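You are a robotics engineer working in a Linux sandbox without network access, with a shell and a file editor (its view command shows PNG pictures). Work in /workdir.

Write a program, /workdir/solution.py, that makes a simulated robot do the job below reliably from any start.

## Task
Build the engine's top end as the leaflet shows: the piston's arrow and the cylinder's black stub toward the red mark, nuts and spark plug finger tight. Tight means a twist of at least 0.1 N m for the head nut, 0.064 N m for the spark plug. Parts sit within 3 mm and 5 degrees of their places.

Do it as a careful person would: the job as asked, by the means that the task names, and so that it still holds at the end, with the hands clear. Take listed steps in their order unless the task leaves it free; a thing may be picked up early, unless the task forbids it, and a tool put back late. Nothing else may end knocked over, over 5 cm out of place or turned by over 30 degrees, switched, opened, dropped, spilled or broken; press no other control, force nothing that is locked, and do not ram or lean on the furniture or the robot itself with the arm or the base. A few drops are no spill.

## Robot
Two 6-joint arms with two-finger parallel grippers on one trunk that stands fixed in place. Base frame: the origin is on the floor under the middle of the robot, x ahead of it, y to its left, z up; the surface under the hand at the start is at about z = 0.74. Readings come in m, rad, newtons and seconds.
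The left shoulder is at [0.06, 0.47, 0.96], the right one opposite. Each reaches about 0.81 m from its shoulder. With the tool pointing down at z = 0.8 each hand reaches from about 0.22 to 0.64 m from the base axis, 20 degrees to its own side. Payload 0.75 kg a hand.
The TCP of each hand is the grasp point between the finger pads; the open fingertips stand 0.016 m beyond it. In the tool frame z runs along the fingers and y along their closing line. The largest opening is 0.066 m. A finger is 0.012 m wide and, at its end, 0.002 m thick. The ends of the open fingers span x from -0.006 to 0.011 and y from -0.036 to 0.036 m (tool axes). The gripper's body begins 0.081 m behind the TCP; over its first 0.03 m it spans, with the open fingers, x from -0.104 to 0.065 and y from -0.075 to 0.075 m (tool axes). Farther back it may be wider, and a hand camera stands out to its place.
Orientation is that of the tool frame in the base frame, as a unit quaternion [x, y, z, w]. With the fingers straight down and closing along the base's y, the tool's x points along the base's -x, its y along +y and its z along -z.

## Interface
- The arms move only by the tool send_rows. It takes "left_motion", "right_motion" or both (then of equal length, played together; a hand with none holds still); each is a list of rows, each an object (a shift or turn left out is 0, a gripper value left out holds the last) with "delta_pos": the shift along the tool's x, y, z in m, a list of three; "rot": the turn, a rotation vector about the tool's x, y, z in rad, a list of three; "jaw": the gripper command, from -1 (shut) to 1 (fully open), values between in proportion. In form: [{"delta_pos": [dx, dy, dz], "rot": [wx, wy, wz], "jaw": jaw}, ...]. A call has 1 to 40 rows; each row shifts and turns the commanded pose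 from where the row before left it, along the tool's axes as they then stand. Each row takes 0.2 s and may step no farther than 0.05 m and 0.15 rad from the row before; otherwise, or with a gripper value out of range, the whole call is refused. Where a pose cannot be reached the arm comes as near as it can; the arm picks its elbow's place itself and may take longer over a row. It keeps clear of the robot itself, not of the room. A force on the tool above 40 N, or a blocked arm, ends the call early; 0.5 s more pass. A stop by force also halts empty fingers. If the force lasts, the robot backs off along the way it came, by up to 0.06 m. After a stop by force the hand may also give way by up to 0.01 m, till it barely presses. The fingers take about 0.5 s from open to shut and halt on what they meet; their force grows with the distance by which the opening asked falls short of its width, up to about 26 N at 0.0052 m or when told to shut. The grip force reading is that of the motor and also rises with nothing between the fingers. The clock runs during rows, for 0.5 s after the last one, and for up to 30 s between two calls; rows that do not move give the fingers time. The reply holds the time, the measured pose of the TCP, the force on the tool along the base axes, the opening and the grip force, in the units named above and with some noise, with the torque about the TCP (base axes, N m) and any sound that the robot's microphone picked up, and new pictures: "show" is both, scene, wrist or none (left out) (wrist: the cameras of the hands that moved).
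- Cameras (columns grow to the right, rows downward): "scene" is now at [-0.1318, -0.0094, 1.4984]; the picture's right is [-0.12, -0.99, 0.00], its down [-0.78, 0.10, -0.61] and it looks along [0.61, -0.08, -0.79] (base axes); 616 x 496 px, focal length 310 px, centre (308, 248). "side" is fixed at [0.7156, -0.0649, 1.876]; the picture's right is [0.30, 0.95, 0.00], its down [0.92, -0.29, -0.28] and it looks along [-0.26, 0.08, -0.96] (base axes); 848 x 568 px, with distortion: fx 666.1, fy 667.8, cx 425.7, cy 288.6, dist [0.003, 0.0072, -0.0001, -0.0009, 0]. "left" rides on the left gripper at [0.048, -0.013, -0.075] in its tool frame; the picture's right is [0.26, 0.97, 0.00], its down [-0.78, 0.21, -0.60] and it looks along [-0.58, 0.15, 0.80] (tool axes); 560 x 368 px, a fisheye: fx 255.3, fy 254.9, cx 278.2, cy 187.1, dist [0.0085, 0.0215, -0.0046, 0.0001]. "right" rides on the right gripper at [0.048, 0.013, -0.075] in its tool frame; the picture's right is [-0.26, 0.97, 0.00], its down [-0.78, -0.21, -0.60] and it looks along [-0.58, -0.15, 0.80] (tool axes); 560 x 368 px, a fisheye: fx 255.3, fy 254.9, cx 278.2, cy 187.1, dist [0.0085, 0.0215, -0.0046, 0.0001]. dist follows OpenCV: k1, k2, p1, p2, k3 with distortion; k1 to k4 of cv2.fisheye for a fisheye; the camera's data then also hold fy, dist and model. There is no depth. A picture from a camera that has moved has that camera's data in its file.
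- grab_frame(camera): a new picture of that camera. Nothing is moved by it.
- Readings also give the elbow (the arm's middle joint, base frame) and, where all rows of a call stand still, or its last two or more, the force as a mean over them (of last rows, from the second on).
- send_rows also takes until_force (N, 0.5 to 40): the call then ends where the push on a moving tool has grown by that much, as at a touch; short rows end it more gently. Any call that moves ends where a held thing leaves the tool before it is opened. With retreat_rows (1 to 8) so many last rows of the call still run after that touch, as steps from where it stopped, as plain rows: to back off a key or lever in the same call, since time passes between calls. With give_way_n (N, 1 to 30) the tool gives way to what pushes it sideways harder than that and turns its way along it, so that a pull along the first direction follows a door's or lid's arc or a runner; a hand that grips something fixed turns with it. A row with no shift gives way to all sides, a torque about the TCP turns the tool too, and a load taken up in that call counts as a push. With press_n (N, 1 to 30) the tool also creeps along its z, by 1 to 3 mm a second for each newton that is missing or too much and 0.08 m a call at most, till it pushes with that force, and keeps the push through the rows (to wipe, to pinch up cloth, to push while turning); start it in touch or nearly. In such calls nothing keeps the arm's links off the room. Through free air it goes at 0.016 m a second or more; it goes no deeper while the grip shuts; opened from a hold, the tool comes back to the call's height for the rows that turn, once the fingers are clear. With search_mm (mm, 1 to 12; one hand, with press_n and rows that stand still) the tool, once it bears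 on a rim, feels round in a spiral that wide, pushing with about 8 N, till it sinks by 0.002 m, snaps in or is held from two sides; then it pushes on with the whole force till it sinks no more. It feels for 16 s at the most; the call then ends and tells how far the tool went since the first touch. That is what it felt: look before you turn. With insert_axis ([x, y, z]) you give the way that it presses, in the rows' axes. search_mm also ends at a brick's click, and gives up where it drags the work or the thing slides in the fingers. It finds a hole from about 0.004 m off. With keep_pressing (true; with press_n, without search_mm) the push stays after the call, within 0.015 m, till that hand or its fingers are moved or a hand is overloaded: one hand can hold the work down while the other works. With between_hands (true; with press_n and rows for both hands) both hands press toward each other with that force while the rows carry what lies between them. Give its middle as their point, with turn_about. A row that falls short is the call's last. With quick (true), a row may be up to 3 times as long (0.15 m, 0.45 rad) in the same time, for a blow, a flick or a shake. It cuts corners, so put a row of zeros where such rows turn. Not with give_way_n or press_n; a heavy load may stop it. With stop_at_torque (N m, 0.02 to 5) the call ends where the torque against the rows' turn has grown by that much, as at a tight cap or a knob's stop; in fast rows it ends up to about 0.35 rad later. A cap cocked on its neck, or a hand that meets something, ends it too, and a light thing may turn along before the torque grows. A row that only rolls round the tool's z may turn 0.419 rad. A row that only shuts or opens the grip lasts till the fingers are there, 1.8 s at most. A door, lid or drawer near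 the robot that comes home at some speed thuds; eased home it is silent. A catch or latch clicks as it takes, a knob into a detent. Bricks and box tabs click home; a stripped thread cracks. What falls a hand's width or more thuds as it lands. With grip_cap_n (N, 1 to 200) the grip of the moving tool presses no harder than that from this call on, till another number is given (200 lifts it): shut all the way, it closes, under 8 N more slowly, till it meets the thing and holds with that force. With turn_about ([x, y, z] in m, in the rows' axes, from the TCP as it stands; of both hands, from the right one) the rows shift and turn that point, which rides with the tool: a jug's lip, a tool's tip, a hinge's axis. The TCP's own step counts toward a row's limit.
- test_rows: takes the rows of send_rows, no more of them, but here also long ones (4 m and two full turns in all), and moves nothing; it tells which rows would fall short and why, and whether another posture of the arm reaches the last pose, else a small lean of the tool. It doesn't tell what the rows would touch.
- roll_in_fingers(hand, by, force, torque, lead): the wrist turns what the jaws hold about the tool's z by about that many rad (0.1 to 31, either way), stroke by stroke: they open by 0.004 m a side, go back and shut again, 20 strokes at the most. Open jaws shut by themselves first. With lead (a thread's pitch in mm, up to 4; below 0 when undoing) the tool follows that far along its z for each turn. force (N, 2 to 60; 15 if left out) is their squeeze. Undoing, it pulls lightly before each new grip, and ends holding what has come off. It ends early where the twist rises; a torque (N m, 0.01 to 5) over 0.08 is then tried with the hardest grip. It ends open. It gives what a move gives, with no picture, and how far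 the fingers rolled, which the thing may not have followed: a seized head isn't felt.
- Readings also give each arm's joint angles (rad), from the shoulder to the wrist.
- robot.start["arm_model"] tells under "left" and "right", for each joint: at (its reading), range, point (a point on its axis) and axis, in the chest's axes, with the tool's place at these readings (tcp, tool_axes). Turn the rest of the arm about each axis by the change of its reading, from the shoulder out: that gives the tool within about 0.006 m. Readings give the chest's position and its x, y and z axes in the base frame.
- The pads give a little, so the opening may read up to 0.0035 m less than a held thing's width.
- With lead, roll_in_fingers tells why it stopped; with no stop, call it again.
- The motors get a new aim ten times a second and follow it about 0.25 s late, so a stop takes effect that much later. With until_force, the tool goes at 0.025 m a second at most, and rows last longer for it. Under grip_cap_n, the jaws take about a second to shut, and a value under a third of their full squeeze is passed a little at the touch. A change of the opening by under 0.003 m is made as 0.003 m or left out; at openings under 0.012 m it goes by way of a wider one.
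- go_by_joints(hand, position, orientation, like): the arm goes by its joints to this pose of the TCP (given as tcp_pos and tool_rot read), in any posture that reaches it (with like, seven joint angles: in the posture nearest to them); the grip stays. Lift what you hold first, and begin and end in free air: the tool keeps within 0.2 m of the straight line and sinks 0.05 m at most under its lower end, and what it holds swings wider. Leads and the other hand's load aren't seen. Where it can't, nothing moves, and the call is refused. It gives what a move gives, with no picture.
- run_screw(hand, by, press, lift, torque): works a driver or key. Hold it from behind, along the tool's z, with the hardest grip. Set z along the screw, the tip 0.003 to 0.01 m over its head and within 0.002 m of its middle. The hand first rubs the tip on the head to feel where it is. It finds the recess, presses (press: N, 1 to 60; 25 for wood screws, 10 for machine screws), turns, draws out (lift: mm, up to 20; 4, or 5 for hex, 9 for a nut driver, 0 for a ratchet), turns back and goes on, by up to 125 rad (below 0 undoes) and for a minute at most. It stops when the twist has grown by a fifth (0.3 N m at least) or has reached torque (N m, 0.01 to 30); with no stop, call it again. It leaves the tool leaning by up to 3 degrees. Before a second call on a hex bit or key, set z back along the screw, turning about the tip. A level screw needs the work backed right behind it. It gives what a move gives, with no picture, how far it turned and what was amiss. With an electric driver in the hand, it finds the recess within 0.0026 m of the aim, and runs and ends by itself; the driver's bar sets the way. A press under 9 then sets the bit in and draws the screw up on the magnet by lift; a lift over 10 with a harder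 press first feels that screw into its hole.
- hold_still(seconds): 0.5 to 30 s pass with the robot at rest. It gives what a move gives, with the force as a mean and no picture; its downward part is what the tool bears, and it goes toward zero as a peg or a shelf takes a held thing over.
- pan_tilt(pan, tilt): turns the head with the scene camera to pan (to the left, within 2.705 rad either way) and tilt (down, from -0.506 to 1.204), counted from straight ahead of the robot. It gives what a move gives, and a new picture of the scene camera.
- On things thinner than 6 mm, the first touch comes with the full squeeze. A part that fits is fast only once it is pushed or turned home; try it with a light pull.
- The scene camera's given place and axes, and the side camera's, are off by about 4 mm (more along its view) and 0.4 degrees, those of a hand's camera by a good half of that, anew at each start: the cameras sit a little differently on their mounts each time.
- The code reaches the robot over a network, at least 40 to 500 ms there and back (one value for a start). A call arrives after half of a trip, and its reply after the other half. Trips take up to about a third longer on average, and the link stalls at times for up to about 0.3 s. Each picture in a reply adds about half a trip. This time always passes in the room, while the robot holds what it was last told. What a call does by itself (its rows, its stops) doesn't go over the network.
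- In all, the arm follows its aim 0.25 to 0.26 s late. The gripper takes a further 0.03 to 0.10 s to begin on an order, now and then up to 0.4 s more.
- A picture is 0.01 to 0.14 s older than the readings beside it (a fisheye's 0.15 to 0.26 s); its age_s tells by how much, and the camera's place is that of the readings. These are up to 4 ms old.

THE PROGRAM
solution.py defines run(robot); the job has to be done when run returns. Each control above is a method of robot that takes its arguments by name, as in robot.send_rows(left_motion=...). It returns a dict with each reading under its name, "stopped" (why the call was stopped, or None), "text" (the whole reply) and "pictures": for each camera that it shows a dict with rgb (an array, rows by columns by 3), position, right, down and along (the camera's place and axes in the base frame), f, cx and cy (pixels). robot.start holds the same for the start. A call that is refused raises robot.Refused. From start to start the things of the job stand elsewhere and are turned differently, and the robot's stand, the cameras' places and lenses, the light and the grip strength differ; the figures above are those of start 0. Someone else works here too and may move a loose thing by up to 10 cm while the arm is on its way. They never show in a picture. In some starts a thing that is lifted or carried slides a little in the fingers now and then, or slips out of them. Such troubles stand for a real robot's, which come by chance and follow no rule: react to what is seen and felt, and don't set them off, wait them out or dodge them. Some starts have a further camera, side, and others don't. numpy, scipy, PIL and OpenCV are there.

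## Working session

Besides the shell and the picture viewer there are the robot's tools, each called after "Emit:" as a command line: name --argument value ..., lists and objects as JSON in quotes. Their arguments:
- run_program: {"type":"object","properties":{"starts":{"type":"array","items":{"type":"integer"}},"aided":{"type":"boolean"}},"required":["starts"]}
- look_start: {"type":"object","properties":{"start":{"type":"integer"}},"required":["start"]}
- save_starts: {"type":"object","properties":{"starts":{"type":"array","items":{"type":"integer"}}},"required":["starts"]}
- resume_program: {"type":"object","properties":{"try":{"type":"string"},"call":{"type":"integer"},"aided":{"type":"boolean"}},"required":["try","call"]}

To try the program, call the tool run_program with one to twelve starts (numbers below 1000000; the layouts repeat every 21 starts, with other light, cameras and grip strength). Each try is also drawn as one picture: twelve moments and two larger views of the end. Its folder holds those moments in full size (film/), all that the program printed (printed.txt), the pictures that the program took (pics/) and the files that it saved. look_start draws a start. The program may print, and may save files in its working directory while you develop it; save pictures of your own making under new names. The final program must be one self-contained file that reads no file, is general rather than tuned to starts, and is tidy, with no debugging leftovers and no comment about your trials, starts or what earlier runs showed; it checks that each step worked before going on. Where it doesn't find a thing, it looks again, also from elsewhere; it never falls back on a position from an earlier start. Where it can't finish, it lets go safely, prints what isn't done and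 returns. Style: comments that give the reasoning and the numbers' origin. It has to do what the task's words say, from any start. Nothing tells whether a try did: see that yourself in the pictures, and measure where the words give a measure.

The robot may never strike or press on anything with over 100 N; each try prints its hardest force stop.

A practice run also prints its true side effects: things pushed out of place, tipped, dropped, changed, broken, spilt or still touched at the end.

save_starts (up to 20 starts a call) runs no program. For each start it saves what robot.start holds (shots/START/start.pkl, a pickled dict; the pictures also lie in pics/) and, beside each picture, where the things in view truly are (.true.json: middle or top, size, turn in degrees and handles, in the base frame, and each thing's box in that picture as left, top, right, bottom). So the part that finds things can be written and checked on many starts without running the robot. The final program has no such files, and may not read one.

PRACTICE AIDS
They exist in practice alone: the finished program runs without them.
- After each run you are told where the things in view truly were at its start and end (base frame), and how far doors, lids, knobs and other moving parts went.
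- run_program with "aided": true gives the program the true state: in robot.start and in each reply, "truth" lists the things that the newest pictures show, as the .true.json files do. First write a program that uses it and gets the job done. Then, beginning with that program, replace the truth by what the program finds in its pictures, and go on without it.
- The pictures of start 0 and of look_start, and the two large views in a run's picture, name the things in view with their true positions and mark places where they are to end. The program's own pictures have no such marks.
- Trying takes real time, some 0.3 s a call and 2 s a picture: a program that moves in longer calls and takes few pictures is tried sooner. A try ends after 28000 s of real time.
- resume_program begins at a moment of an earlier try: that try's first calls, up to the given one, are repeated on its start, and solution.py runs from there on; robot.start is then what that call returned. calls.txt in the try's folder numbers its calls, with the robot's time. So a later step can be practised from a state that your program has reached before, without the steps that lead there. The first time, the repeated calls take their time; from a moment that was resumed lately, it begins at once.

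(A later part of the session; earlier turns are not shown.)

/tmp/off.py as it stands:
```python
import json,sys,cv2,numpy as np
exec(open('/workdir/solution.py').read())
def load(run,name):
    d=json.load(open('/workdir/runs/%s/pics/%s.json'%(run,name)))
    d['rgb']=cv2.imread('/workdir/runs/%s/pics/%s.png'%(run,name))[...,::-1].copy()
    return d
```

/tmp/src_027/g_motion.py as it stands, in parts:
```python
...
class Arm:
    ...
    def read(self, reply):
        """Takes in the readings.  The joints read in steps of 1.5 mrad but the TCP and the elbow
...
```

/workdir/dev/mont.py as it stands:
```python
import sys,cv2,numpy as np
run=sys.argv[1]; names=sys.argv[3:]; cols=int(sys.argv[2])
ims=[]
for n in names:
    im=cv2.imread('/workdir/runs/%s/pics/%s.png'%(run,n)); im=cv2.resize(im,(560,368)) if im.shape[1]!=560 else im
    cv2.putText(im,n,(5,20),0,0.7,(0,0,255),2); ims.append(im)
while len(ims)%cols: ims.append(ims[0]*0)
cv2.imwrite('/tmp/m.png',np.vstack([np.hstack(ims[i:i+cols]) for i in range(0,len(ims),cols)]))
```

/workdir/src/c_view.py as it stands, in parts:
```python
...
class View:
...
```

View /tmp/m.png

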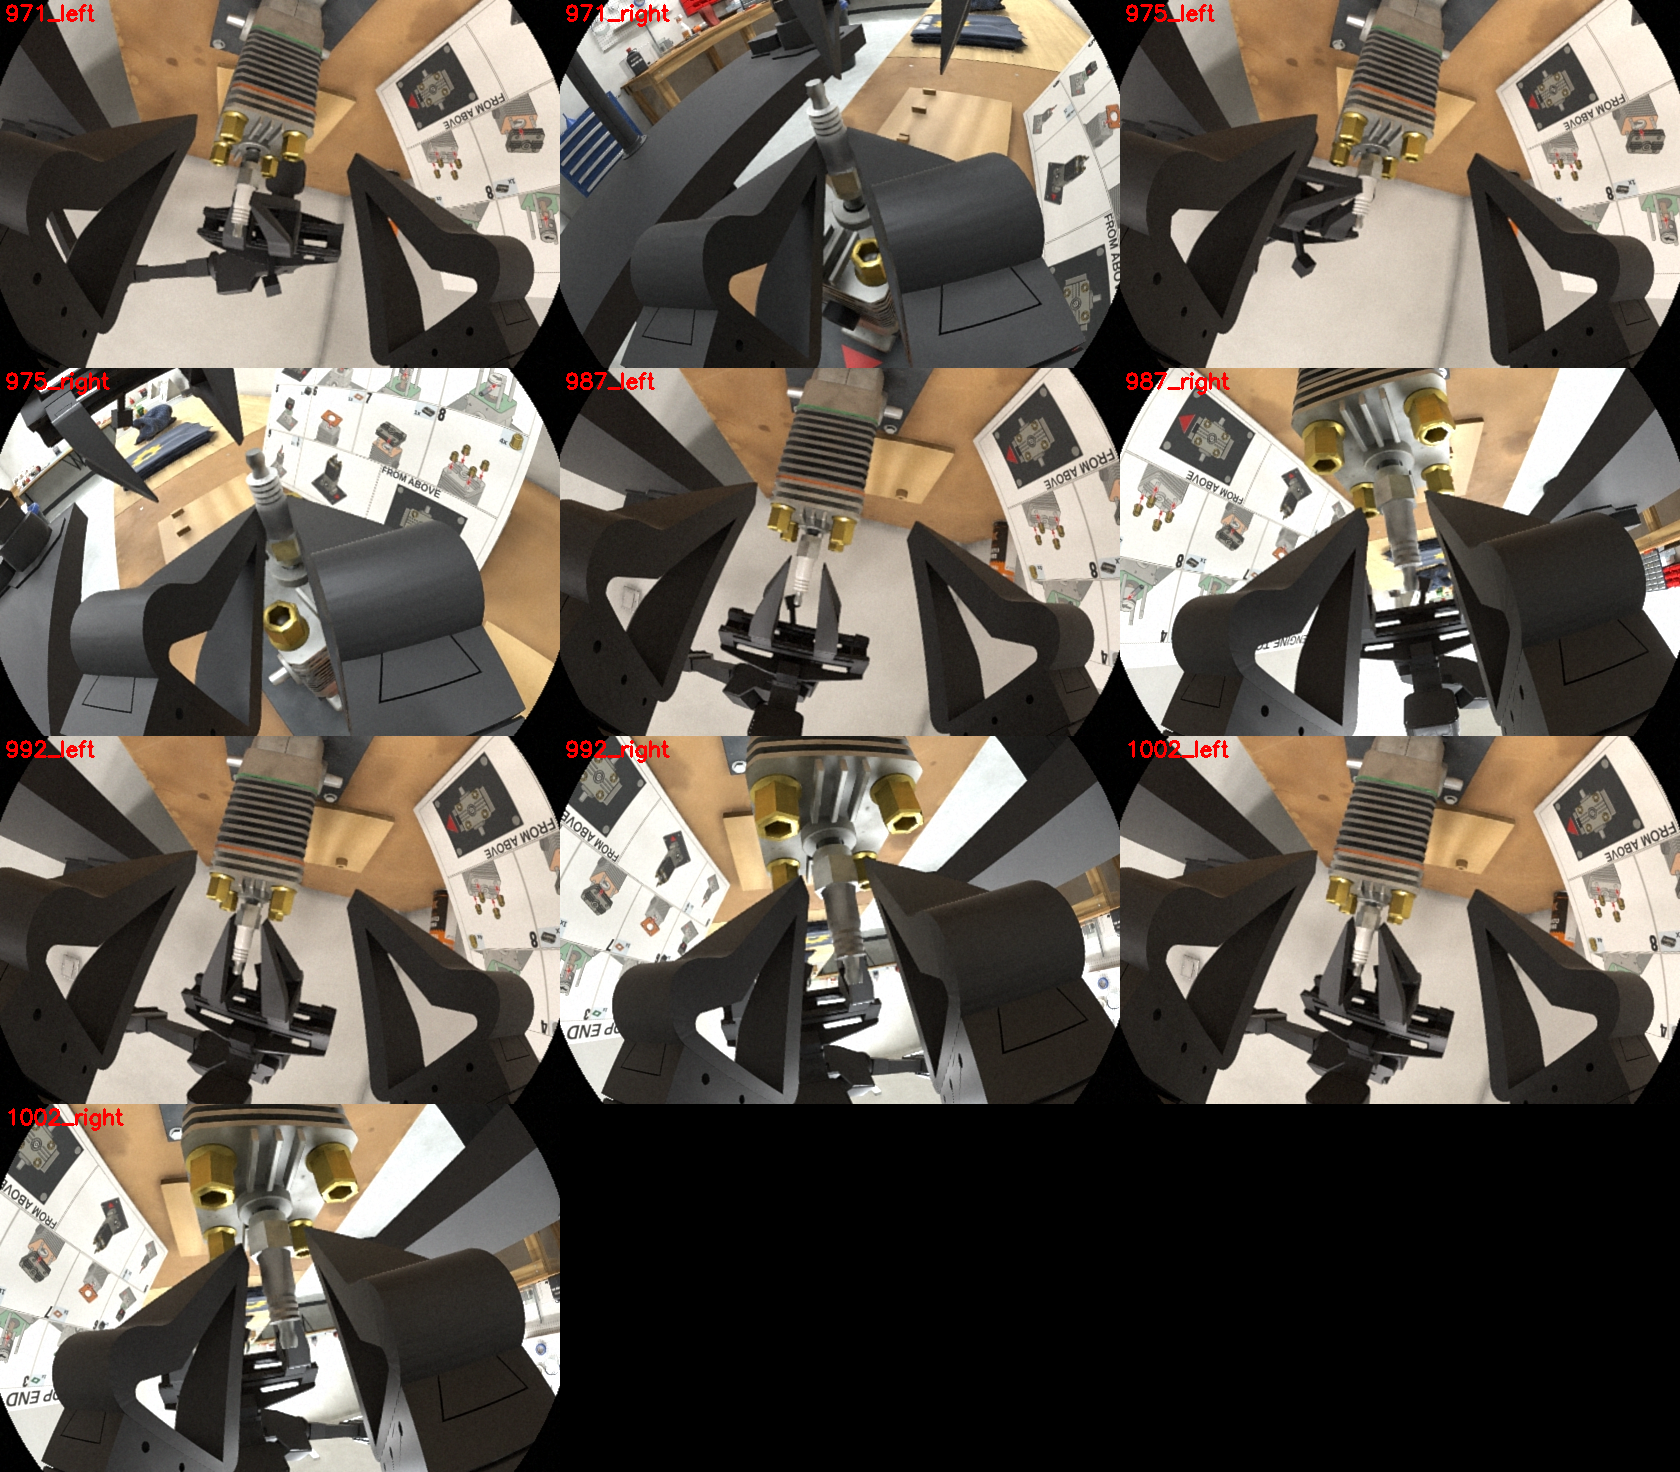

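```bash
cd /workdir && d=runs/035_start1021; python dev/mont.py 035_start1021 3 1009_left 1011_left 1015_right; for n in 987 992 1002 1015; do cat $d/pics/${n}_right.json | cut -c1-200; echo; done; sed -n 925,1010p $d/calls.txt | awk '{printf "%s:%.1f ", $1, $2-p; p=$2}'; ls $d/film
```

```text
{"position": [0.4422, -0.1376, 0.9764], "right": [-0.9485, 0.2704, 0.1652], "down": [0.2223, 0.1961, 0.955], "along": [0.2259, 0.9425, -0.246], "f": 255.3, "cx": 278.2, "cy": 187.1, "fy": 254.9, "dist

{"position": [0.4734, -0.13, 0.9665], "right": [-0.9843, -0.0597, 0.1664], "down": [0.1433, 0.2818, 0.9487], "along": [-0.1035, 0.9576, -0.2689], "f": 255.3, "cx": 278.2, "cy": 187.1, "fy": 254.9, "di

{"position": [0.4727, -0.1313, 0.9659], "right": [-0.9834, -0.0655, 0.1696], "down": [0.1459, 0.2731, 0.9509], "along": [-0.1086, 0.9598, -0.2589], "f": 255.3, "cx": 278.2, "cy": 187.1, "fy": 254.9, "

{"position": [0.3959, -0.1429, 1.0086], "right": [-0.3924, 0.9179, -0.0588], "down": [0.7911, 0.3694, 0.4874], "along": [0.4691, 0.1446, -0.8712], "f": 255.3, "cx": 278.2, "cy": 187.1, "fy": 254.9, "d

925:2732.6 926:6.6 927:6.0 928:6.6 929:1.0 930:2.3 931:6.0 932:1.2 933:2.9 934:6.2 935:4.0 936:1.0 937:3.1 938:0.9 939:3.4 940:1.2 941:2.7 942:1.0 943:3.3 944:0.9 945:3.3 946:0.9 947:2.4 948:1.0 949:5.0 950:1.0 951:3.4 952:2.2 953:0.9 954:3.6 955:1.0 956:3.0 957:0.9 958:3.4 959:1.0 960:3.8 961:0.9 962:3.2 963:2.2 964:1.1 965:3.5 966:1.0 967:3.5 968:1.0 969:5.4 970:1.0 971:5.3 972:0.9 973:4.7 974:0.9 975:6.0 976:1.0 977:5.8 978:0.9 979:2.8 980:1.0 981:4.0 982:0.9 983:5.5 984:1.0 985:3.4 986:0.9 987:2.3 988:2.6 989:0.9 990:4.0 991:0.9 992:4.2 993:1.0 994:4.8 995:2.5 996:1.0 997:3.9 998:0.9 999:3.1 1000:1.0 1001:4.8 1002:0.9 1003:4.4 1004:1.0 1005:2.3 1006:2.3 1007:1.0 1008:4.5 1009:1.0 1010:4.1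 00_0s.png
01_109s.png
02_219s.png
03_545s.png
04_946s.png
05_1455s.png
06_1998s.png
07_2739s.png
08_3376s.png
09_4155s.png
10_4856s.png
11_5897s.png
```

View /tmp/m.png

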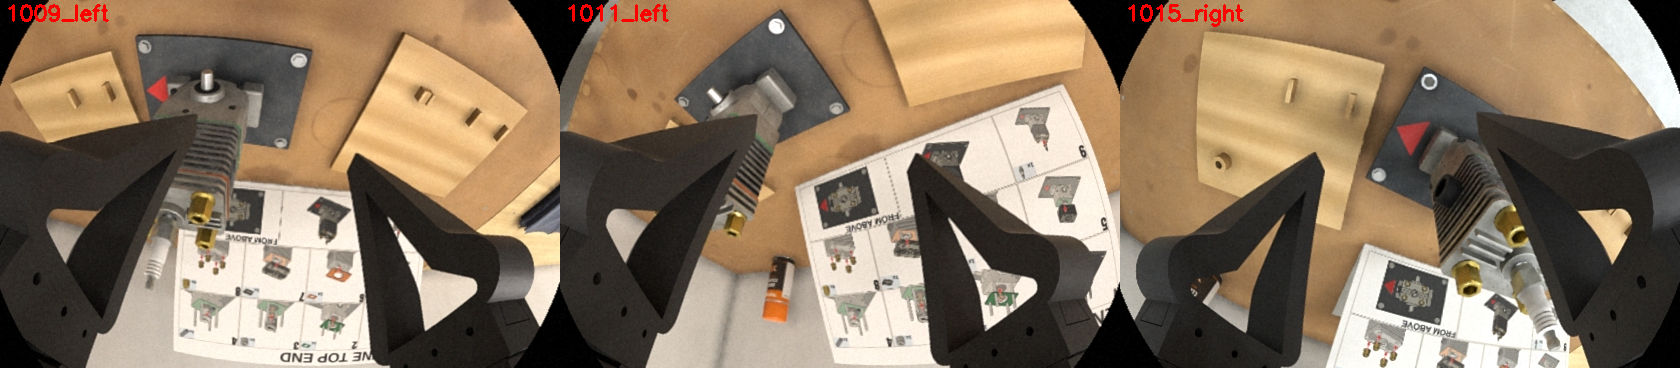

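```bash
cd /workdir && cat src/g_motion.py src/e_arm.py; grep -n "PLUG" src/d_parts.py
```

```text
# ----------------------------------------------------------------------------------------------
# Moving an arm.  Its true joint angles are those read, plus a fixed offset, plus a sag that grows
# with the torque of gravity, plus a slop that changes as it travels.  Friction holds each joint
# until its command is ahead by a certain play, so the command leads on the side that it moves to.
# ----------------------------------------------------------------------------------------------

OFFSET = np.array([1.5, 1.5, 1.5, 2.5, 2.0, 3.0]) * DEG     # the tool is off by 2 to 6 degrees
SAG = np.array([0.0, 2.0, 5.0, 5.0, 5.0, 0.0]) * 1e-3       # rad per N m; mean and spread alike
SLOP = np.array([0.7, 0.9, 1.3, 2.5, 2.2, 3.0]) * 1e-3      # rad, what the other two leave over
SLOP_TRAVEL = 0.3                                           # rad of travel in which it is renewed
PLAY = np.array([2.0, 5.5, 6.5, 5.0, 4.0, 3.5]) * 1e-3      # rad to either side, and for the
PLAY_BY_LOAD = np.array([0, 1.7, 0, 0, 0, 0]) * 1e-3        # shoulder more for each N m it bears
STIFFNESS = np.array([150.0, 110, 250, 35, 60, 12])         # N m per rad, from the torque readings
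REST_LEAD = np.array([0, -0.008, 0, 0, 0, 0])               # the arm rests a little below its command
ROW_LIMITS = np.array([0.048, 0.145])                       # m and rad, just under the interface's
GENTLE = 0.08       # share of those limits at which the arm stops without overshooting
# Under this angle of the elbow, and with a load, the friction of shoulder and elbow reads as more
# than the 40 N that stop a move, if they turn opposite ways.
STRETCHED = 0.7
LINK = Shape().prism(box(76, 76), -30, 300, edges='').done()


class Trouble(Exception):
    """A step that didn't work; it may be tried anew."""


class Arm:
    def __init__(self, belief, side, start):
        self.belief, self.side = belief, side
        self.error = np.r_[np.zeros(6), SAG * 0.7, np.zeros(6)]
        belief.enrol(self, np.diag(np.r_[OFFSET, SAG + 1e-6, SLOP] ** 2))
        self.held, self.grasp, self.width = None, None, 0.0     # a part, its pose in the tool's frame
        self.q, self.way_out = None, None       # way_out: a pose to back off to, among guides
        self.read(start)
        self.halt()
        self.lens = View(start['pictures'][side])
        mount = inv(tool_pose(side, self.q)) @ self.lens.told
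        self.camera = Frame(belief, mount, doubt(2.5, 0.3), self)
        self.lens.blank(self.lens.covered([(hand_shape(66), inv(mount))], 12))

    def read(self, reply):
        """Takes in the readings.  The joints read in steps of 1.5 mrad but the TCP and the elbow
        to 0.1 mm, so all are fitted together."""
        side = self.side
        coarse = np.array(reply[side + '_joint angles'])[[0, 1, 3, 4, 5, 6]] * MIRROR[side]
        _, fore, tool = links(side, coarse)
        R = Rotation.from_quat(reply[side + '_tool_rot']).as_matrix()
        misses = np.r_[reply[side + '_tcp_pos'] - tool[:3, 3], turn_of(R @ tool[:3, :3].T),
                       reply[side + '_elbow'] - fore[:3, 3], np.zeros(6)]
        elbow = joint_slopes(side, coarse, fore[:3, 3])[:3] * (np.arange(6) < 2)
        slopes = np.vstack([joint_slopes(side, coarse), elbow, np.eye(6)])
        weights = 1 / np.repeat([0.1e-3, 0.8e-3, 0.1e-3, 0.55e-3], [3, 3, 3, 6])
        q = coarse + np.linalg.lstsq(slopes * weights[:, None], misses * weights, rcond=None)[0]
        if self.q is not None:
            self._renew_slop(np.exp(-norm(q - self.q) / SLOP_TRAVEL / 2))
        self.q, self.gravity = q, gravity_torques(side, q, self.weight)
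        self.opening = reply[side + '_grip_width']
        self.torque = np.array(reply[side + '_ft_torque'])
        self._pose = None

    def _renew_slop(self, kept):
        P, i = self.belief.P, np.arange(self.slot.stop - 6, self.slot.stop)
        P[i] *= kept
        P[:, i] *= kept
        P[i, i] += SLOP ** 2 * (1 - kept ** 2)
        self.error[12:] *= kept

    @property
    def bias(self):
        return self.error[:6] + self.error[6:12] * self.gravity + self.error[12:]

    @property
    def true_q(self):
        return self.q + self.bias

    @property
    def T(self):
        if self._pose is None:
            self._pose = tool_pose(self.side, self.true_q)
        return self._pose

    def slopes(self, size):
        own = adjoint(pose(R=self.T[:3, :3].T)) @ joint_slopes(self.side, self.true_q)
        J = np.zeros((6, size))
        J[:, self.slot] = np.c_[own, own * self.gravity, own]
        return J

    def absorb(self, change):
        self.error, self._pose = self.error + change, None

    @property
    def shape(self):
        return hand_shape(round(self.opening / MM, 1))

    def body(self, q=None):
        """The arm as shapes with their poses, to keep clear of and to look past."""
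        upper, fore, tool = links(self.side, self.true_q if q is None else q)
        return [(self.shape, tool), (LINK, fore), (LINK, upper)]

    @property
    def weight(self):
        return 0.0 if self.held is None else self.held.kind.weight

    def strain(self, q, weight=0.0):
        return strain(q - self.error[:6], weight)

    def halt(self):
        """Takes note that the command now lies where the arm is."""
        self.aim, self.meant, self.way = self.q.copy(), self.true_q, np.zeros(6)

    def anchor(self):
        """Rows are steps, and their small errors add up.  At rest in free air the command is no
        farther from the arm than friction allows; what seems to be more is put down to them."""
        middle, play = self.q + self.lead(self.q), 1.2 * self.play(self.q)
        self.aim = np.clip(self.aim, middle - play, middle + play)

    def play(self, q):
        return PLAY + PLAY_BY_LOAD * np.abs(gravity_torques(self.side, q, self.weight))

    def lead(self, q, force=np.zeros(3)):
        """By how much the command must lead to bear what is held, and to press with a force."""
        return REST_LEAD + joint_slopes(self.side, q)[:3].T @ (force + self.weight * Z) / STIFFNESS

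    def rows_to(self, aim, pace):
        """Rows that take the command to these joint angles, at a share of the top speed."""
        count = 1
        while True:
            poses = tool_pose(self.side, np.linspace(self.aim, aim, count + 1))
            steps = np.array([change_between(a, b) for a, b in zip(poses, poses[1:])])
            sizes = np.linalg.norm(steps.reshape(-1, 2, 3), axis=2) / ROW_LIMITS
            size = max(sizes.max(), np.abs(aim - self.aim).max() / count / 0.2) / pace
            if size <= 1:
                self.aim = aim
                return [{'delta_pos': s[:3].tolist(), 'rot': s[3:].tolist()} for s in steps]
            count = max(count + 1, int(count * size))

    def rows_along(self, path, pace, force=np.zeros(3)):
        """Rows that take the true joints along a path, pressing with a force (N, base axes).

        Where joints turn round, a row of its own takes up most of their play first, so that all
        set out together.  In a stretched arm, a joint that stands still is eased off.
        """
        rows = []
        for goal in path:
            idle = self.way * (min(goal[2], self.meant[2]) > STRETCHED)
            way = np.where(np.abs(goal - self.meant) > 0.2e-3, np.sign(goal - self.meant), idle)
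            play = self.play(goal)
            if (np.abs(way - self.way) * play).max() > 0.012:
                aim = self.meant + self.lead(self.meant, force) + (0.85 * way + 0.15 * self.way) * play
                rows += self.rows_to(aim - self.bias, max(pace, 2 * GENTLE))
            rows += self.rows_to(goal + self.lead(goal, force) + way * play - self.bias, pace)
            self.meant, self.way = goal, way
        return rows

# ----------------------------------------------------------------------------------------------
# The arms' geometry, from robot.start["arm_model"].  Joints: waist, shoulder, elbow, forearm roll,
# wrist pitch and wrist roll; the left arm's readings are mirrored to match the right's.
# ----------------------------------------------------------------------------------------------

SHOULDER = {'left': np.array([0.06, 0.47, 0.96]), 'right': np.array([0.06, -0.47, 0.96])}
MIRROR = {'left': np.array([-1, 1, 1, -1, 1, -1]), 'right': np.ones(6)}
UPPER_ARM, KINK = np.hypot(0.3, 0.05955), np.arctan2(0.05955, 0.3)
FOREARM, WRIST_TO_TCP = 0.3, 0.1997


def links(side, q):
    """Poses of the upper arm (at the shoulder), forearm (at the elbow) and tool, for any many q."""
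    q = np.moveaxis(q, -1, 0)
    upper, fore = rz(q[0]) @ ry(q[1] + KINK), rz(q[0]) @ ry(q[1] + q[2])
    elbow = SHOULDER[side] + upper[..., 2] * UPPER_ARM
    R = fore @ rz(q[3]) @ ry(q[4]) @ rz(q[5])
    tcp = elbow + fore[..., 2] * FOREARM + R[..., 2] * WRIST_TO_TCP
    return pose(SHOULDER[side], upper), pose(elbow, fore), pose(tcp, R)


def tool_pose(side, q):
    return links(side, q)[2]


def joint_slopes(side, q, point=None):
    """How a point on the tool shifts, and the tool turns, for each joint (6 x 6, base axes)."""
    upper, fore, tool = links(side, q)
    wrist = tool[:3, 3] - tool[:3, 2] * WRIST_TO_TCP
    axes = np.array([Z, upper[:3, 1], upper[:3, 1], fore[:3, 2],
                     fore[:3, :3] @ rz(q[3]) @ Y, tool[:3, 2]])
    origins = np.array([upper[:3, 3], upper[:3, 3], fore[:3, 3], wrist, wrist, wrist])
    return np.c_[np.cross(axes, (tool[:3, 3] if point is None else point) - origins), axes].T


def joints_for(side, T):
    """Joint angles for tool poses; out of reach the elbow is straight."""
    w = T[..., :3, 3] - T[..., :3, 2] * WRIST_TO_TCP - SHOULDER[side]
    cosine = ((w * w).sum(-1) - UPPER_ARM ** 2 - FOREARM ** 2) / (2 * UPPER_ARM * FOREARM)
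    bend = np.arccos(np.clip(cosine, -1, 1))
    waist = np.arctan2(w[..., 1], w[..., 0])
    lean = (np.arctan2(np.hypot(w[..., 0], w[..., 1]), w[..., 2])
            - np.arctan2(FOREARM * np.sin(bend), UPPER_ARM + FOREARM * np.cos(bend)))
    M = (rz(waist) @ ry(lean + bend)).swapaxes(-1, -2) @ T[..., :3, :3]
    return np.stack([waist, lean - KINK, bend + KINK, np.arctan2(M[..., 1, 2], M[..., 0, 2]),
                     np.arccos(np.clip(M[..., 2, 2], -1, 1)), np.arctan2(M[..., 2, 1], -M[..., 2, 0])], -1)


def strain(q, weight=0.0):
    """What a posture costs: nothing in the middle of the joints' ranges, infinite beyond them.

    The elbow keeps 0.25 rad from straight, for the controller stops just short of that; the
    shoulder doesn't lean back to the stand; the wrist stays bent, for the controller can't take it
    through straight.  A stretched arm follows badly, and its friction reads as a large force, the
    more so under a weight.
    """
    room = np.stack([q[..., 2] - KINK - 0.25, 2.75 - q[..., 2], q[..., 1] + 0.4, 1.2 - q[..., 1],
                     2.9 - np.abs(q[..., 3]), 2.05 - q[..., 4], q[..., 4] - 0.2,
                     2.9 - np.abs(q[..., 5]), 1.75 - np.abs(q[..., 0])], -1)
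    cost = (np.maximum(1 - room / 0.4, 0) ** 2).sum(-1) + 0.05 * np.abs(q[..., 3]) ** 2
    cost += 3 * np.maximum(1 - room[..., 0] / 0.8, 0) ** 2
    cost += 3 * np.maximum(1 - room[..., 0] / 0.55, 0) ** 2 * weight
    return np.where(room.min(-1) < 0, np.inf, cost)


def gravity_torques(side, q, weight):
    """On each joint, N m; the links' masses are rough, for a fitted factor goes with them."""
    _, fore, tool = links(side, q)
    elbow, tcp = fore[:3, 3], tool[:3, 3]
    masses = [((SHOULDER[side] + elbow) / 2, 0.9, 2), (elbow + fore[:3, 2] * FOREARM / 2, 0.6, 3),
              (tcp - tool[:3, 2] * 0.12, 0.9, 6), (tcp + tool[:3, 2] * 0.02, weight / 9.81, 6)]
    return sum(-9.81 * kg * joint_slopes(side, q, point)[2] * (np.arange(6) < carried_by)
               for point, kg, carried_by in masses)
14:PLUG_THREAD = 10.4                          # length of the plug's thread
99:    s = Shape().prism(ring(9.3, 24), 0, PLUG_THREAD, edges='bs')
100:    s.prism(ring(14.6, 24), PLUG_THREAD, 15.6, edges='bs').prism(hexagon(16), 15.6, 26.8)
122:PLUG_BOARD = board_shape(ring(22, 12, (60, 55)), 26)
123:PLUG_RING = Shape().prism(ring(22, 12, (60, 55)), BOARD, 26).done()
235:PLUG = Kind('plug', plug_shape(), 'grey', spun(60), [lying(spun(30, 60))],
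239:PARTS = [CYLINDER, HEAD, BASE_GASKET, HEAD_GASKET, PISTON, PLUG, PIN] + [NUT] * len(STUDS)
```

```bash
cd /workdir && python - <<'E'
import cv2,numpy as np
r=[]
for s,(x,y) in (('right',(200,40)),('left',(170,110))):
    row=[]
    for n in (987,992,1002):
        im=cv2.imread('runs/035_start1021/pics/%d_%s.png'%(n,s))[y:y+170,x:x+170]
        row.append(cv2.resize(np.uint8(255*(im/255)**0.7),None,fx=3.2,fy=3.2,interpolation=cv2.INTER_CUBIC))
    r.append(np.hstack(row))
cv2.imwrite('/tmp/m.png',np.vstack(r))
E
sed -n 1,30p src/d_parts.py; sed -n 95,104p src/d_parts.py; sed -n 150,239p src/d_parts.py; sed -n 895,925p runs/035_start1021/calls.txt | awk '{printf "%s:%.1f ", $1, $2-p; p=$2}'; sed -n 840,895p runs/035_start1021/calls.txt | awk '{printf "%s:%.1f ", $1, $2-p; p=$2}'
```

```text
# ----------------------------------------------------------------------------------------------
# The work.  All sizes were measured in the hands' pictures, in mm.  The engine's frame stands on
# the table under the middle of its plate, with x toward the red mark.  A part's frame is that
# which it has on the engine, with the origin in the middle of its underside.
# ----------------------------------------------------------------------------------------------

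TABLE = 0.74
PLATE, BOARD = 8.0, 10.0                    # thickness of the engine's plate and of a parts board
DECK, EYE, STUD_TOP = 92.2, 125.3, 172.8    # heights of the deck, the rod's eye and the studs' ends
STUDS = [(26.0 * a, 20.5 * b) for a in (1, -1) for b in (1, -1)]
SHEET = 1.2                                 # thickness of a gasket
HEAD_TOP, BOSS = 15.2, 21.6                 # heights of the head's top face and of the plug's seat
PLUG_THREAD = 10.4                          # length of the plug's thread
GASKET_REST = (-60, -55)                    # where on its board a gasket lies, on two blocks
PIN_HOLE = 16.0                             # height of the pin's hole in the piston
OUTLINE = box(80, 58, 6.6)                  # shared by the deck, the gaskets, cylinder and head
UNDER, HALF_TURN = pose(R=rx(np.pi)), pose(R=rz(np.pi))
DOWN = np.diag([-1.0, 1, -1])               # the tool with its fingers down, closing along y


def pierced(shape, z, hole, dark):
    for stud in STUDS:
        shape.mark(ring(hole, 24, stud), z, dark=dark)
    return shape


def engine_shape():
    s = Shape().prism(box(190, 140), 0, PLATE, edges='tbo', dark=1)
    s.mark(np.array([[61.7, -22.9], [91, 0], [61.7, 22.9]]), 8.2, dark=0)
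    return s.prism(hexagon(12.8), 15.4, 16, edges='', taper=0.87).mark(hexagon(7.5), 16).done()


def plug_shape():
    s = Shape().prism(ring(9.3, 24), 0, PLUG_THREAD, edges='bs')
    s.prism(ring(14.6, 24), PLUG_THREAD, 15.6, edges='bs').prism(hexagon(16), 15.6, 26.8)
    s.prism(ring(12.6, 24), 26.8, 42, edges='s', taper=0.93).prism(ring(10.8, 24), 42, 52.4, edges='ts')
    return s.prism(ring(3.9, 24), 52.4, 62, edges='tso').done()



def hand_balls():
    """Balls (x, y, z, radius, finger) that fill the hand; finger is -1 or 1, and 0 for its body."""
    balls = []
    for z in (16, 14, 11.5, 8.5, 5, 1, -4, -10, -17, -25, -34):
        inner, outer = finger_faces(z)
        x0, x1 = (np.interp(-z, -FINGER[k, 1], FINGER[k, 0]) for k in ([1, 2], [0, 3]))
        r = (outer - inner) / 2
        row = [(x, inner + r, min(z, 16.3 - r), r) for x in np.linspace(x0 + r, x1 - r, 4 if z > 0 else 3)]
        row += [(x, inner, z, 0) for x in (x0, x1)]
        balls += [(x, side * y, z, r, side) for x, y, z, r in row for side in (-1, 1)]
    balls += [(x, side * 16, z, 12, side) for x in (-16, 0, 15) for z in (-49, -68) for side in (-1, 1)]
    balls += [(x, y, -97, 17, 0) for x in (-12, 12) for y in (-60, -36, -12, 12, 36, 60)]
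    balls += [(x, y, -100, 19, 0) for x in (-87, -66) for y in (-8, 8)]
    balls += [(-80, 0, -120, 22, 0), (-45, 0, -118, 16, 0), (42, 0, -108, 16, 0)]
    balls += [(53, y, -84, 14, 0) for y in (-13, 13)]
    balls += [(0, 0, z, 36, 0) for z in (-138, -168, -200)]
    return np.array(balls, float) * [MM, MM, MM, MM, 1]


HAND_BALLS = hand_balls()


def grips(points, azimuths, pitches, bite, width, cost=0.0):
    """Grips in a part's frame: fingers down on a point, pitched about their closing line, then
    turned about the part's z.  The fingertips go `bite` mm beyond the point."""
    pad = pose(bite * MM * Z - TIP)
    return [(pose(np.array(point) * MM, rz(a * DEG) @ ry(-p * DEG) @ DOWN) @ pad, width * MM, cost)
            for point in points for a in azimuths for p in pitches]


class Kind:
    """What is known of a kind of part: its shape and colour, the turns that leave it the same, the
    ways it may lie, its grips (tool pose, width between the fingers, and how poor a grip it is),
    the force to hold it with, and its weight as the shoulder's sag tells it, both in N."""

    def __init__(self, name, shape, colour, turns, rests, *grips, squeeze=200, weight=0.0, walls=None):
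        self.name, self.shape, self.colour, self.walls = name, shape, colour, walls or shape
        self.squeeze, self.weight = squeeze, weight
        self.turns, self.rests = pose(R=turns), pose(R=np.vstack(rests)) @ pose(-shape.middle)
        self.grips, self.widths, self.costs = map(np.array, zip(*sum(grips, [])))
        self.openings = np.minimum(self.widths + 0.014, FULL_OPENING)
        points = np.vstack([shape.corners, shape.point])
        self.skin = points[np.unique(np.rint(points / 0.012), axis=0, return_index=True)[1]]


def spun(step, span=360):
    return rz(np.arange(0, span, step) * DEG)


def lying(rolls):
    """On its side, with these turns about its own axis, and pointing any way."""
    return np.vstack(spun(12)[:, None] @ ry(np.pi / 2) @ rolls)


PITCHES, ALL_PITCHES = range(-35, 56, 5), range(-130, 131, 10)
SHEET_GRIPS = [grips([(x, 0, SHEET / 2)], (0, 180), PITCHES, 4, 58, (x / 20) ** 2)
               for x in (-24, -12, 0, 12, 24)]
# A gasket that has fallen flat is caught by the very ends of upright fingers, pressed on the top
# beside it.  That hold only does to carry it to an edge.
PINCH = 20.0
SHEET_GRIPS += [grips([(0, 0, 0)], (0, 180), [pitch], 0, 58, PINCH + abs(pitch)) for pitch in (-3, 0, 3, 6)]
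# Held edge to edge, a gasket gets a light squeeze, so that it doesn't buckle.
BASE_GASKET = Kind('base gasket', gasket_shape(37.8), 'green', spun(180), [spun(6, 180)],
                   *SHEET_GRIPS, squeeze=10)
HEAD_GASKET = Kind('head gasket', gasket_shape(36.5), 'copper', spun(180), [spun(6, 180)],
                   *SHEET_GRIPS, squeeze=10)
PISTON = Kind('piston', piston_shape(), 'grey', spun(360),
              [spun(12), lying(spun(45)), spun(12, 180) @ rx(np.pi)],
              grips([(0, 0, 28.5)], range(0, 360, 10), range(-20, 66, 5), 2.5, 35.4),
              grips([(0, 0, 7)], range(0, 360, 15), range(115, 236, 10), 2.5, 35.4, 3.5), weight=0.5)
PIN = Kind('pin', pin_shape(), 'grey', np.vstack(spun(180)[:, None] @ rx(np.arange(0, 360, 15) * DEG)),
           [spun(10, 180)], grips([(-11, 0, 0), (11, 0, 0)], (0, 180), range(-35, 66, 5), 2.5, 10))
CYLINDER = Kind('cylinder', cylinder_shape(), 'grey', spun(360), [spun(6)],
                grips([(0, 0, 45)], (0, 180), PITCHES, 10, 58),
                grips([(-28.9, 0, 55), (28.9, 0, 55)], (90, 270), range(-15, 51, 5), 8, 23, 3.0),
                weight=3.3, walls=cylinder_walls())
HEAD = Kind('head', head_shape(), 'grey', spun(180), [spun(6, 180)],
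            *(grips([(x, 0, 11)], (0, 180), PITCHES, 3, 58, (x / 10) ** 2) for x in (-10, 0, 10)),
            *(grips([(0, 0, HEAD_TOP + 1.8 + 5 * abs(np.sin(p * DEG)))], range(0, 360, 10), [p], 0, 22.2, 3.0)
              for p in range(-60, 71, 5)), weight=1.3)
NUT = Kind('nut', nut_shape(), 'brass', spun(60),
           [spun(10, 60), lying(spun(30, 60)), spun(15, 60) @ rx(np.pi)],
           grips([(0, 0, 11)], range(0, 360, 60), ALL_PITCHES, 2, 13),
           grips([(0, 0, 10)], range(30, 360, 60), ALL_PITCHES, 2, 15, 2.0))
PLUG = Kind('plug', plug_shape(), 'grey', spun(60), [lying(spun(30, 60))],
            grips([(0, 0, 22)], range(0, 360, 60), ALL_PITCHES, 2.5, 16),
            grips([(0, 0, 35)], range(0, 360, 15), range(-110, 111, 10), 3, 12.2, 0.5))
GASKETS = (BASE_GASKET, HEAD_GASKET)
PARTS = [CYLINDER, HEAD, BASE_GASKET, HEAD_GASKET, PISTON, PLUG, PIN] + [NUT] * len(STUDS)
895:2625.3 896:3.8 897:1.0 898:5.2 899:1.0 900:3.0 901:4.6 902:1.9 903:1.0 904:2.9 905:1.1 906:2.6 907:1.2 908:3.5 909:7.0 910:4.0 911:3.4 912:3.0 913:2.9 914:3.0 915:0.9 916:2.8 917:3.0 918:5.6 919:6.5 920:1.0 921:6.5 922:6.4 923:6.0 924:6.5 925:6.0 840:2493.4 841:7.0 842:1.8 843:1.3 844:1.4 845:1.8 846:1.9 847:1.4 848:1.1 849:1.1 850:7.0 851:1.8 852:1.3 853:1.5 854:1.8 855:1.9 856:1.4 857:1.2 858:1.1 859:6.8 860:0.9 861:2.5 862:1.1 863:1.4 864:0.9 865:1.1 866:2.8 867:1.0 868:4.8 869:1.1 870:4.2 871:1.0 872:6.1 873:0.9 874:2.8 875:2.5 876:2.8 877:0.9 878:2.6 879:2.9 880:0.9 881:2.3 882:3.0 883:2.9 884:1.2 885:1.3 886:2.3 887:2.1 888:1.0 889:1.4 890:7.9 891:3.7 892:0.9 893:4.4 894:4.0 895:3.7 
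```

View /tmp/m.png

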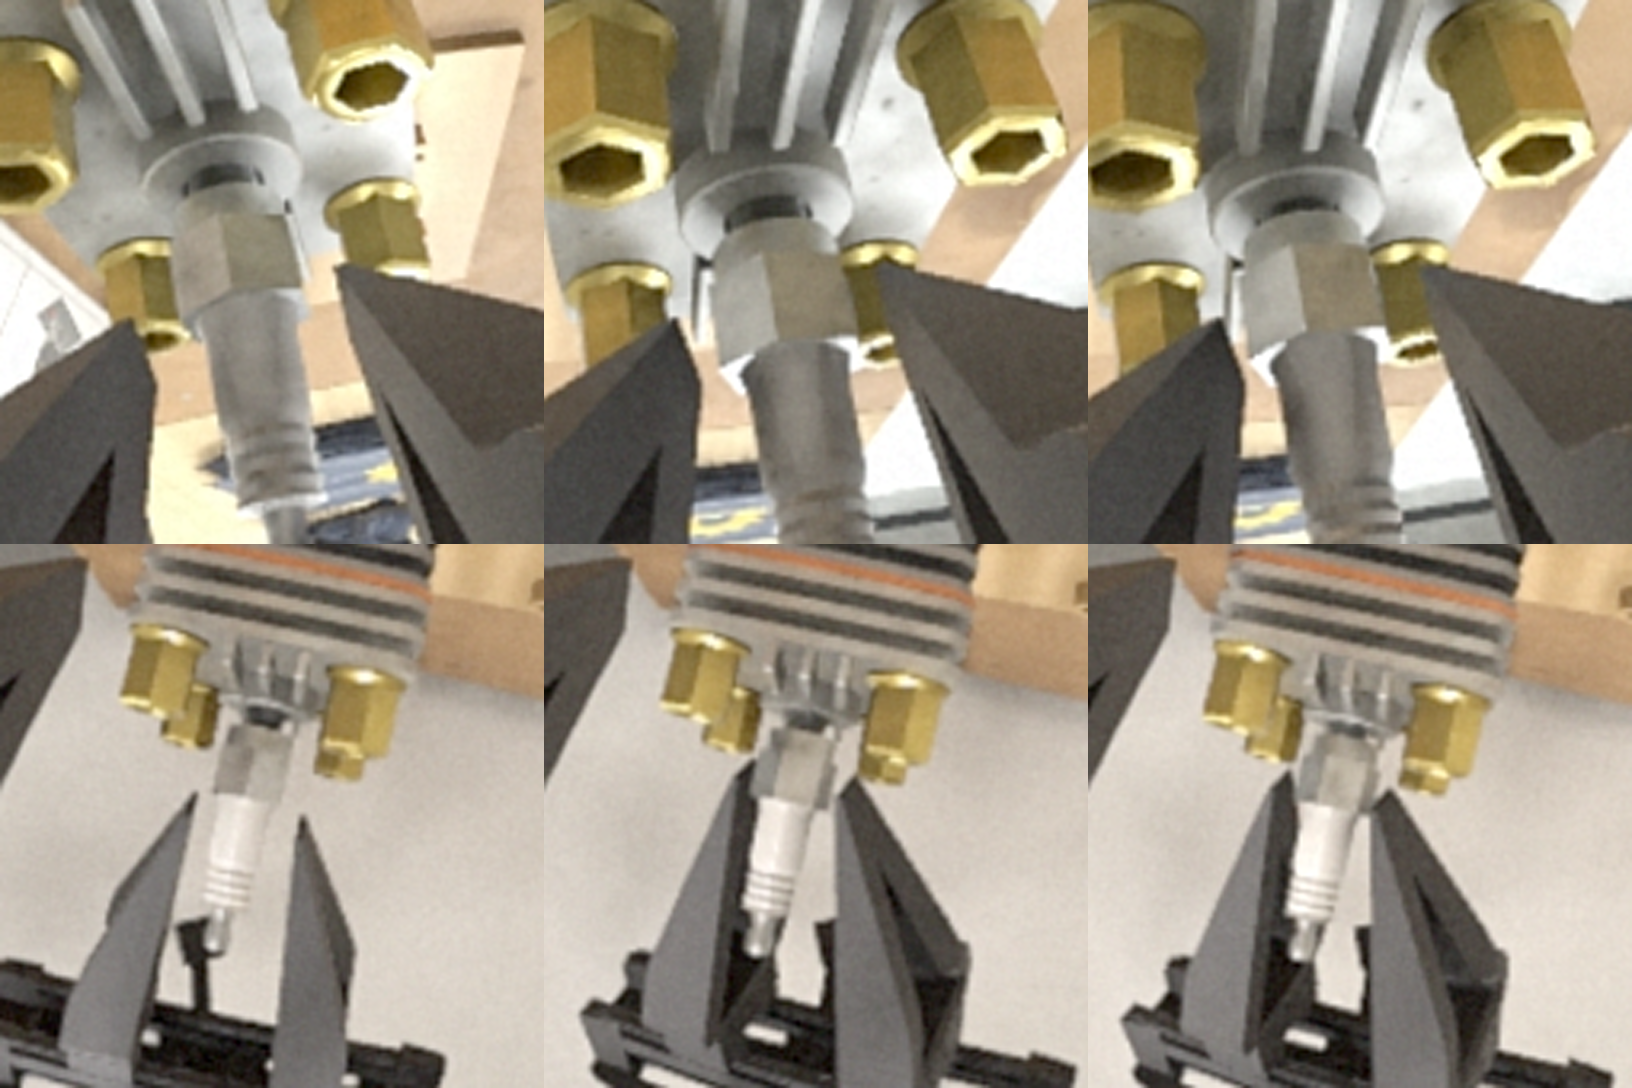

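```bash
cd /workdir && sed -n 1,75p src/c_view.py; cat > /tmp/t3.py <<'E'
exec(open('/tmp/off.py').read())
import glob,os
for d in sorted(glob.glob('/workdir/runs/029_*')+glob.glob('/workdir/runs/035_*')):
    run=os.path.basename(d); line=run.ljust(14)
    for cam in ('left','right','scene'):
        fs=sorted(glob.glob(d+'/pics/*_%s.png'%cam),key=lambda f:int(os.path.basename(f).split('_')[0]))
        fs=fs[1:240:6] if cam!='scene' else fs[-1:]
        R=[]
        for f in fs:
            v=View(load(run,os.path.basename(f)[:-4])); logs=np.log(v.soft+12); red,blue=logs[...,0]-logs[...,1],logs[...,2]-logs[...,1]; c=v.clear>0
            w=red-blue; old=(red>0.1)&(blue<-0.18)&c
            p=np.percentile(w[c],25); new=c&(w>p+0.25)
            R.append((p,np.median(red[new]),np.median(blue[new]),np.median(red[old]),np.median(blue[old]),new.mean()))
        if not R: continue
        R=np.array(R); m=np.median(R,0); dv=np.nanmax(np.abs(R-m),0)
        line+=' |%s p %5.2f(%.2f) new %5.2f %5.2f (%.2f %.2f) old %5.2f %5.2f (%.2f %.2f)'%(cam[0],m[0],dv[0],m[1],m[2],dv[1],dv[2],m[3],m[4],dv[3],dv[4]) if cam!='scene' else ' |s %5.2f %5.2f %5.2f / %5.2f %5.2f'%tuple(m[:5])
    print(line)
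E
python /tmp/t3.py 2>/dev/null
```

```text
# ----------------------------------------------------------------------------------------------
# Pictures, and the fitting of a shape's edges to them.  Poses here are in the camera's frame.
# ----------------------------------------------------------------------------------------------

EDGE_CONTRAST = 5.0     # grey levels per pixel at which an edge counts half; grain stays below 2
DIRECTIONS = 8


def sample(image, uv):
    uv = uv.astype(np.float32)
    flat = uv.reshape(-1, uv.shape[-2], 2)
    out = cv2.remap(image, flat[..., 0], flat[..., 1], cv2.INTER_LINEAR)
    return out.reshape(uv.shape[:-1] + image.shape[2:])


def grown(mask, pixels):
    return cv2.dilate(mask.astype(np.uint8), np.ones((2 * pixels + 1,) * 2)) > 0


class View:
    def __init__(self, picture):
        self.rgb = np.asarray(picture['rgb'], np.uint8)
        u, _, vt = np.linalg.svd(np.array([picture[k] for k in ('right', 'down', 'along')]).T)
        self.told = pose(picture['position'], u @ vt)
        self.T = self.told
        self.f = np.array([picture['f'], picture.get('fy', picture['f'])], float)
        self.c = np.array([picture['cx'], picture['cy']], float) - 0.5
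        self.fisheye = picture.get('model') == 'fisheye'
        self.k = np.asarray(picture['dist'], float)[:4] if self.fisheye else np.zeros(4)
        self.height, self.width = self.rgb.shape[:2]
        self.soft = cv2.GaussianBlur(self.rgb.astype(np.float32), (0, 0), 0.6)
        # Brass is as bright as the table but holds less blue, so yellowness is a fourth channel.
        green, blue = self.soft[..., 1], self.soft[..., 2]
        yellow = (green - blue) / (green + blue + 30)
        channels = np.dstack([self.soft, 300 * cv2.GaussianBlur(yellow, (0, 0), 0.5)]) * 1.1
        self.gx = cv2.Scharr(channels, -1, 1, 0, scale=1 / 32)
        self.gy = cv2.Scharr(channels, -1, 0, 1, scale=1 / 32)
        self.clear = np.zeros((self.height, self.width), np.uint8)
        self.clear[3:-3, 3:-3] = 1
        if self.fisheye:
            # The lens blacks out the corners, from about 1.1 rad off its axis.
            v, u = np.mgrid[:self.height, :self.width]
            self.clear[np.hypot(u - self.c[0], v - self.c[1]) > 1.06 * self.f[0]] = 0
        self.covers = []
        self._maps = {}

    def _bend(self, angle):
        a2, k = angle * angle, self.k
        return 1 + a2 * (k[0] + a2 * (k[1] + a2 * (k[2] + a2 * k[3])))

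    def pixel(self, points):
        if not self.fisheye:
            return points[..., :2] / np.maximum(points[..., 2:], 1e-3) * self.f + self.c
        r = np.hypot(points[..., 0], points[..., 1]) + 1e-12
        angle = np.minimum(np.arctan2(r, points[..., 2]), 1.6)
        return points[..., :2] * (angle * self._bend(angle) / r)[..., None] * self.f + self.c

    def ray(self, uv):
        xy = (np.asarray(uv, float) - self.c) / self.f
        if not self.fisheye:
            return unit(np.concatenate([xy, np.ones_like(xy[..., :1])], -1))
        r = np.linalg.norm(xy, axis=-1, keepdims=True) + 1e-12
        angle = r
        for _ in range(6):
            angle = r / self._bend(angle)
        return np.concatenate([xy * np.sin(angle) / r, np.cos(angle)], -1)

    def project(self, points):
        """Pixels of points of the base frame."""
        return self.pixel(carry(inv(self.T), points))

    def on_level(self, uv, z):
        """Where the rays of these pixels meet the height z."""
        rays = self.ray(uv) @ self.T[:3, :3].T
029_start1000  |l p -0.02(0.03) new  0.20 -0.30 (0.05 0.04) old  0.20 -0.30 (0.04 0.04) |r p -0.02(0.18) new  0.16 -0.30 (0.04 0.05) old  0.17 -0.30 (0.02 0.04) |s -0.10  0.17 -0.29 /  0.18 -0.30
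029_start1001  |l p  0.10(0.05) new  0.25 -0.36 (0.04 0.01) old  0.25 -0.36 (0.04 0.01) |r p  0.12(0.16) new  0.23 -0.38 (0.06 0.08) old  0.23 -0.38 (0.07 0.11) |s  0.14  0.27 -0.43 /  0.27 -0.43
029_start1002  |l p  0.12(0.07) new  0.26 -0.37 (0.01 0.01) old  0.26 -0.37 (0.01 0.01) |r p  0.07(0.09) new  0.22 -0.35 (0.04 0.03) old  0.22 -0.35 (0.04 0.02) |s  0.04  0.26 -0.37 /  0.26 -0.38
029_start1003  |l p  0.03(0.12) new  0.19 -0.34 (0.04 0.03) old  0.19 -0.34 (0.04 0.03) |r p  0.07(0.14) new  0.21 -0.35 (0.05 0.04) old  0.21 -0.34 (0.05 0.04) |s  0.04  0.24 -0.38 /  0.24 -0.38
029_start1004  |l p  0.14(0.06) new  0.29 -0.36 (0.05 0.02) old  0.29 -0.35 (0.06 0.03) |r p  0.11(0.27) new  0.25 -0.32 (0.06 0.06) old  0.24 -0.30 (0.06 0.07) |s  0.02  0.24 -0.34 /  0.24 -0.34
029_start1005  |l p  0.08(0.06) new  0.24 -0.37 (0.04 0.04) old  0.24 -0.37 (0.04 0.04) |r p  0.08(0.10) new  0.22 -0.32 (0.02 0.06) old  0.23 -0.32 (0.02 0.05) |s  0.06  0.26 -0.39 /  0.26 -0.39
029_start1006  |l p  0.23(0.08) new  0.32 -0.44 (0.05 0.04) old  0.28 -0.42 (0.06 0.13) |r p  0.20(0.21) new  0.29 -0.39 (0.04 0.04) old  0.26 -0.36 (0.05 0.08) |s  0.18  0.34 -0.44 /  0.34 -0.43
029_start1007  |l p -0.01(0.05) new  0.18 -0.33 (0.04 0.04) old  0.18 -0.33 (0.04 0.04) |r p  0.12(0.16) new  0.23 -0.37 (0.06 0.07) old  0.23 -0.36 (0.06 0.07) |s  0.06  0.27 -0.38 /  0.27 -0.38
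029_start1008  |l p  0.09(0.07) new  0.24 -0.36 (0.04 0.05) old  0.23 -0.36 (0.04 0.05) |r p  0.10(0.17) new  0.25 -0.33 (0.05 0.11) old  0.25 -0.33 (0.05 0.10) |s  0.01  0.24 -0.36 /  0.24 -0.36
029_start1009  |l p  0.20(0.12) new  0.30 -0.43 (0.03 0.02) old  0.26 -0.40 (0.04 0.08) |r p  0.19(0.21) new  0.27 -0.40 (0.03 0.06) old  0.24 -0.36 (0.08 0.12) |s  0.13  0.28 -0.42 /  0.28 -0.42
029_start1010  |l p  0.13(0.05) new  0.26 -0.39 (0.04 0.01) old  0.26 -0.38 (0.05 0.02) |r p  0.13(0.19) new  0.24 -0.33 (0.05 0.07) old  0.21 -0.30 (0.07 0.09) |s  0.10  0.27 -0.39 /  0.26 -0.38
029_start1011  |l p  0.12(0.08) new  0.26 -0.38 (0.03 0.03) old  0.25 -0.38 (0.04 0.04) |r p  0.04(0.27) new  0.18 -0.33 (0.05 0.07) old  0.18 -0.34 (0.03 0.04) |s  0.03  0.24 -0.36 /  0.24 -0.36
035_start1012  |l p  0.07(0.11) new  0.25 -0.34 (0.03 0.03) old  0.25 -0.34 (0.03 0.02) |r p  0.05(0.08) new  0.21 -0.32 (0.06 0.06) old  0.21 -0.32 (0.04 0.05) |s -0.03  0.20 -0.32 /  0.20 -0.32
035_start1013  |l p  0.12(0.11) new  0.26 -0.38 (0.05 0.02) old  0.26 -0.38 (0.05 0.03) |r p  0.22(0.10) new  0.31 -0.40 (0.05 0.05) old  0.29 -0.37 (0.06 0.12) |s  0.00  0.23 -0.36 /  0.23 -0.36
035_start1014  |l p  0.05(0.10) new  0.21 -0.35 (0.03 0.02) old  0.21 -0.35 (0.03 0.02) |r p  0.09(0.17) new  0.22 -0.34 (0.04 0.05) old  0.22 -0.33 (0.05 0.06) |s -0.03  0.21 -0.35 /  0.21 -0.36
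035_start1015  |l p  0.11(0.13) new  0.26 -0.38 (0.04 0.03) old  0.26 -0.37 (0.05 0.04) |r p  0.09(0.14) new  0.22 -0.35 (0.04 0.07) old  0.22 -0.34 (0.04 0.07) |s  0.03  0.26 -0.36 /  0.26 -0.36
035_start1016  |l p  0.06(0.08) new  0.20 -0.33 (0.03 0.03) old  0.20 -0.33 (0.03 0.03) |r p -0.25(0.08) new  0.03 -0.20 (0.04 0.08) old   nan   nan (nan nan) |s  0.00  0.23 -0.35 /  0.23 -0.35
035_start1017  |l p  0.07(0.09) new  0.21 -0.37 (0.03 0.05) old  0.21 -0.37 (0.03 0.04) |r p  0.17(0.17) new  0.25 -0.41 (0.06 0.10) old  0.23 -0.37 (0.08 0.12) |s  0.01  0.21 -0.38 /  0.21 -0.38
035_start1018  |l p  0.18(0.13) new  0.26 -0.43 (0.05 0.04) old  0.24 -0.42 (0.04 0.11) |r p  0.19(0.28) new  0.27 -0.41 (0.06 0.06) old  0.26 -0.39 (0.07 0.09) |s  0.13  0.28 -0.43 /  0.28 -0.42
035_start1019  |l p  0.05(0.09) new  0.25 -0.33 (0.04 0.04) old  0.25 -0.33 (0.05 0.04) |r p  0.02(0.22) new  0.20 -0.29 (0.03 0.05) old  0.20 -0.30 (0.03 0.05) |s -0.03  0.24 -0.32 /  0.24 -0.32
035_start1020  |l p  0.20(0.07) new  0.31 -0.41 (0.02 0.04) old  0.30 -0.40 (0.05 0.04) |r p  0.18(0.17) new  0.27 -0.41 (0.07 0.11) old  0.26 -0.40 (0.07 0.12) |s  0.09  0.27 -0.41 /  0.27 -0.41
035_start1021  |l p  0.12(0.06) new  0.25 -0.36 (0.04 0.05) old  0.25 -0.36 (0.04 0.05) |r p  0.04(0.16) new  0.21 -0.33 (0.05 0.07) old  0.21 -0.33 (0.04 0.07) |s  0.00  0.23 -0.35 /  0.23 -0.35
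035_start1022  |l p  0.06(0.11) new  0.24 -0.32 (0.04 0.04) old  0.24 -0.33 (0.04 0.04) |r p  0.06(0.26) new  0.23 -0.31 (0.05 0.07) old  0.23 -0.32 (0.05 0.06) |s  0.03  0.27 -0.34 /  0.27 -0.34
035_start1023  |l p  0.12(0.06) new  0.26 -0.38 (0.04 0.03) old  0.26 -0.37 (0.04 0.03) |r p  0.11(0.19) new  0.25 -0.36 (0.04 0.05) old  0.24 -0.35 (0.05 0.03) |s  0.04  0.26 -0.37 /  0.26 -0.37
```

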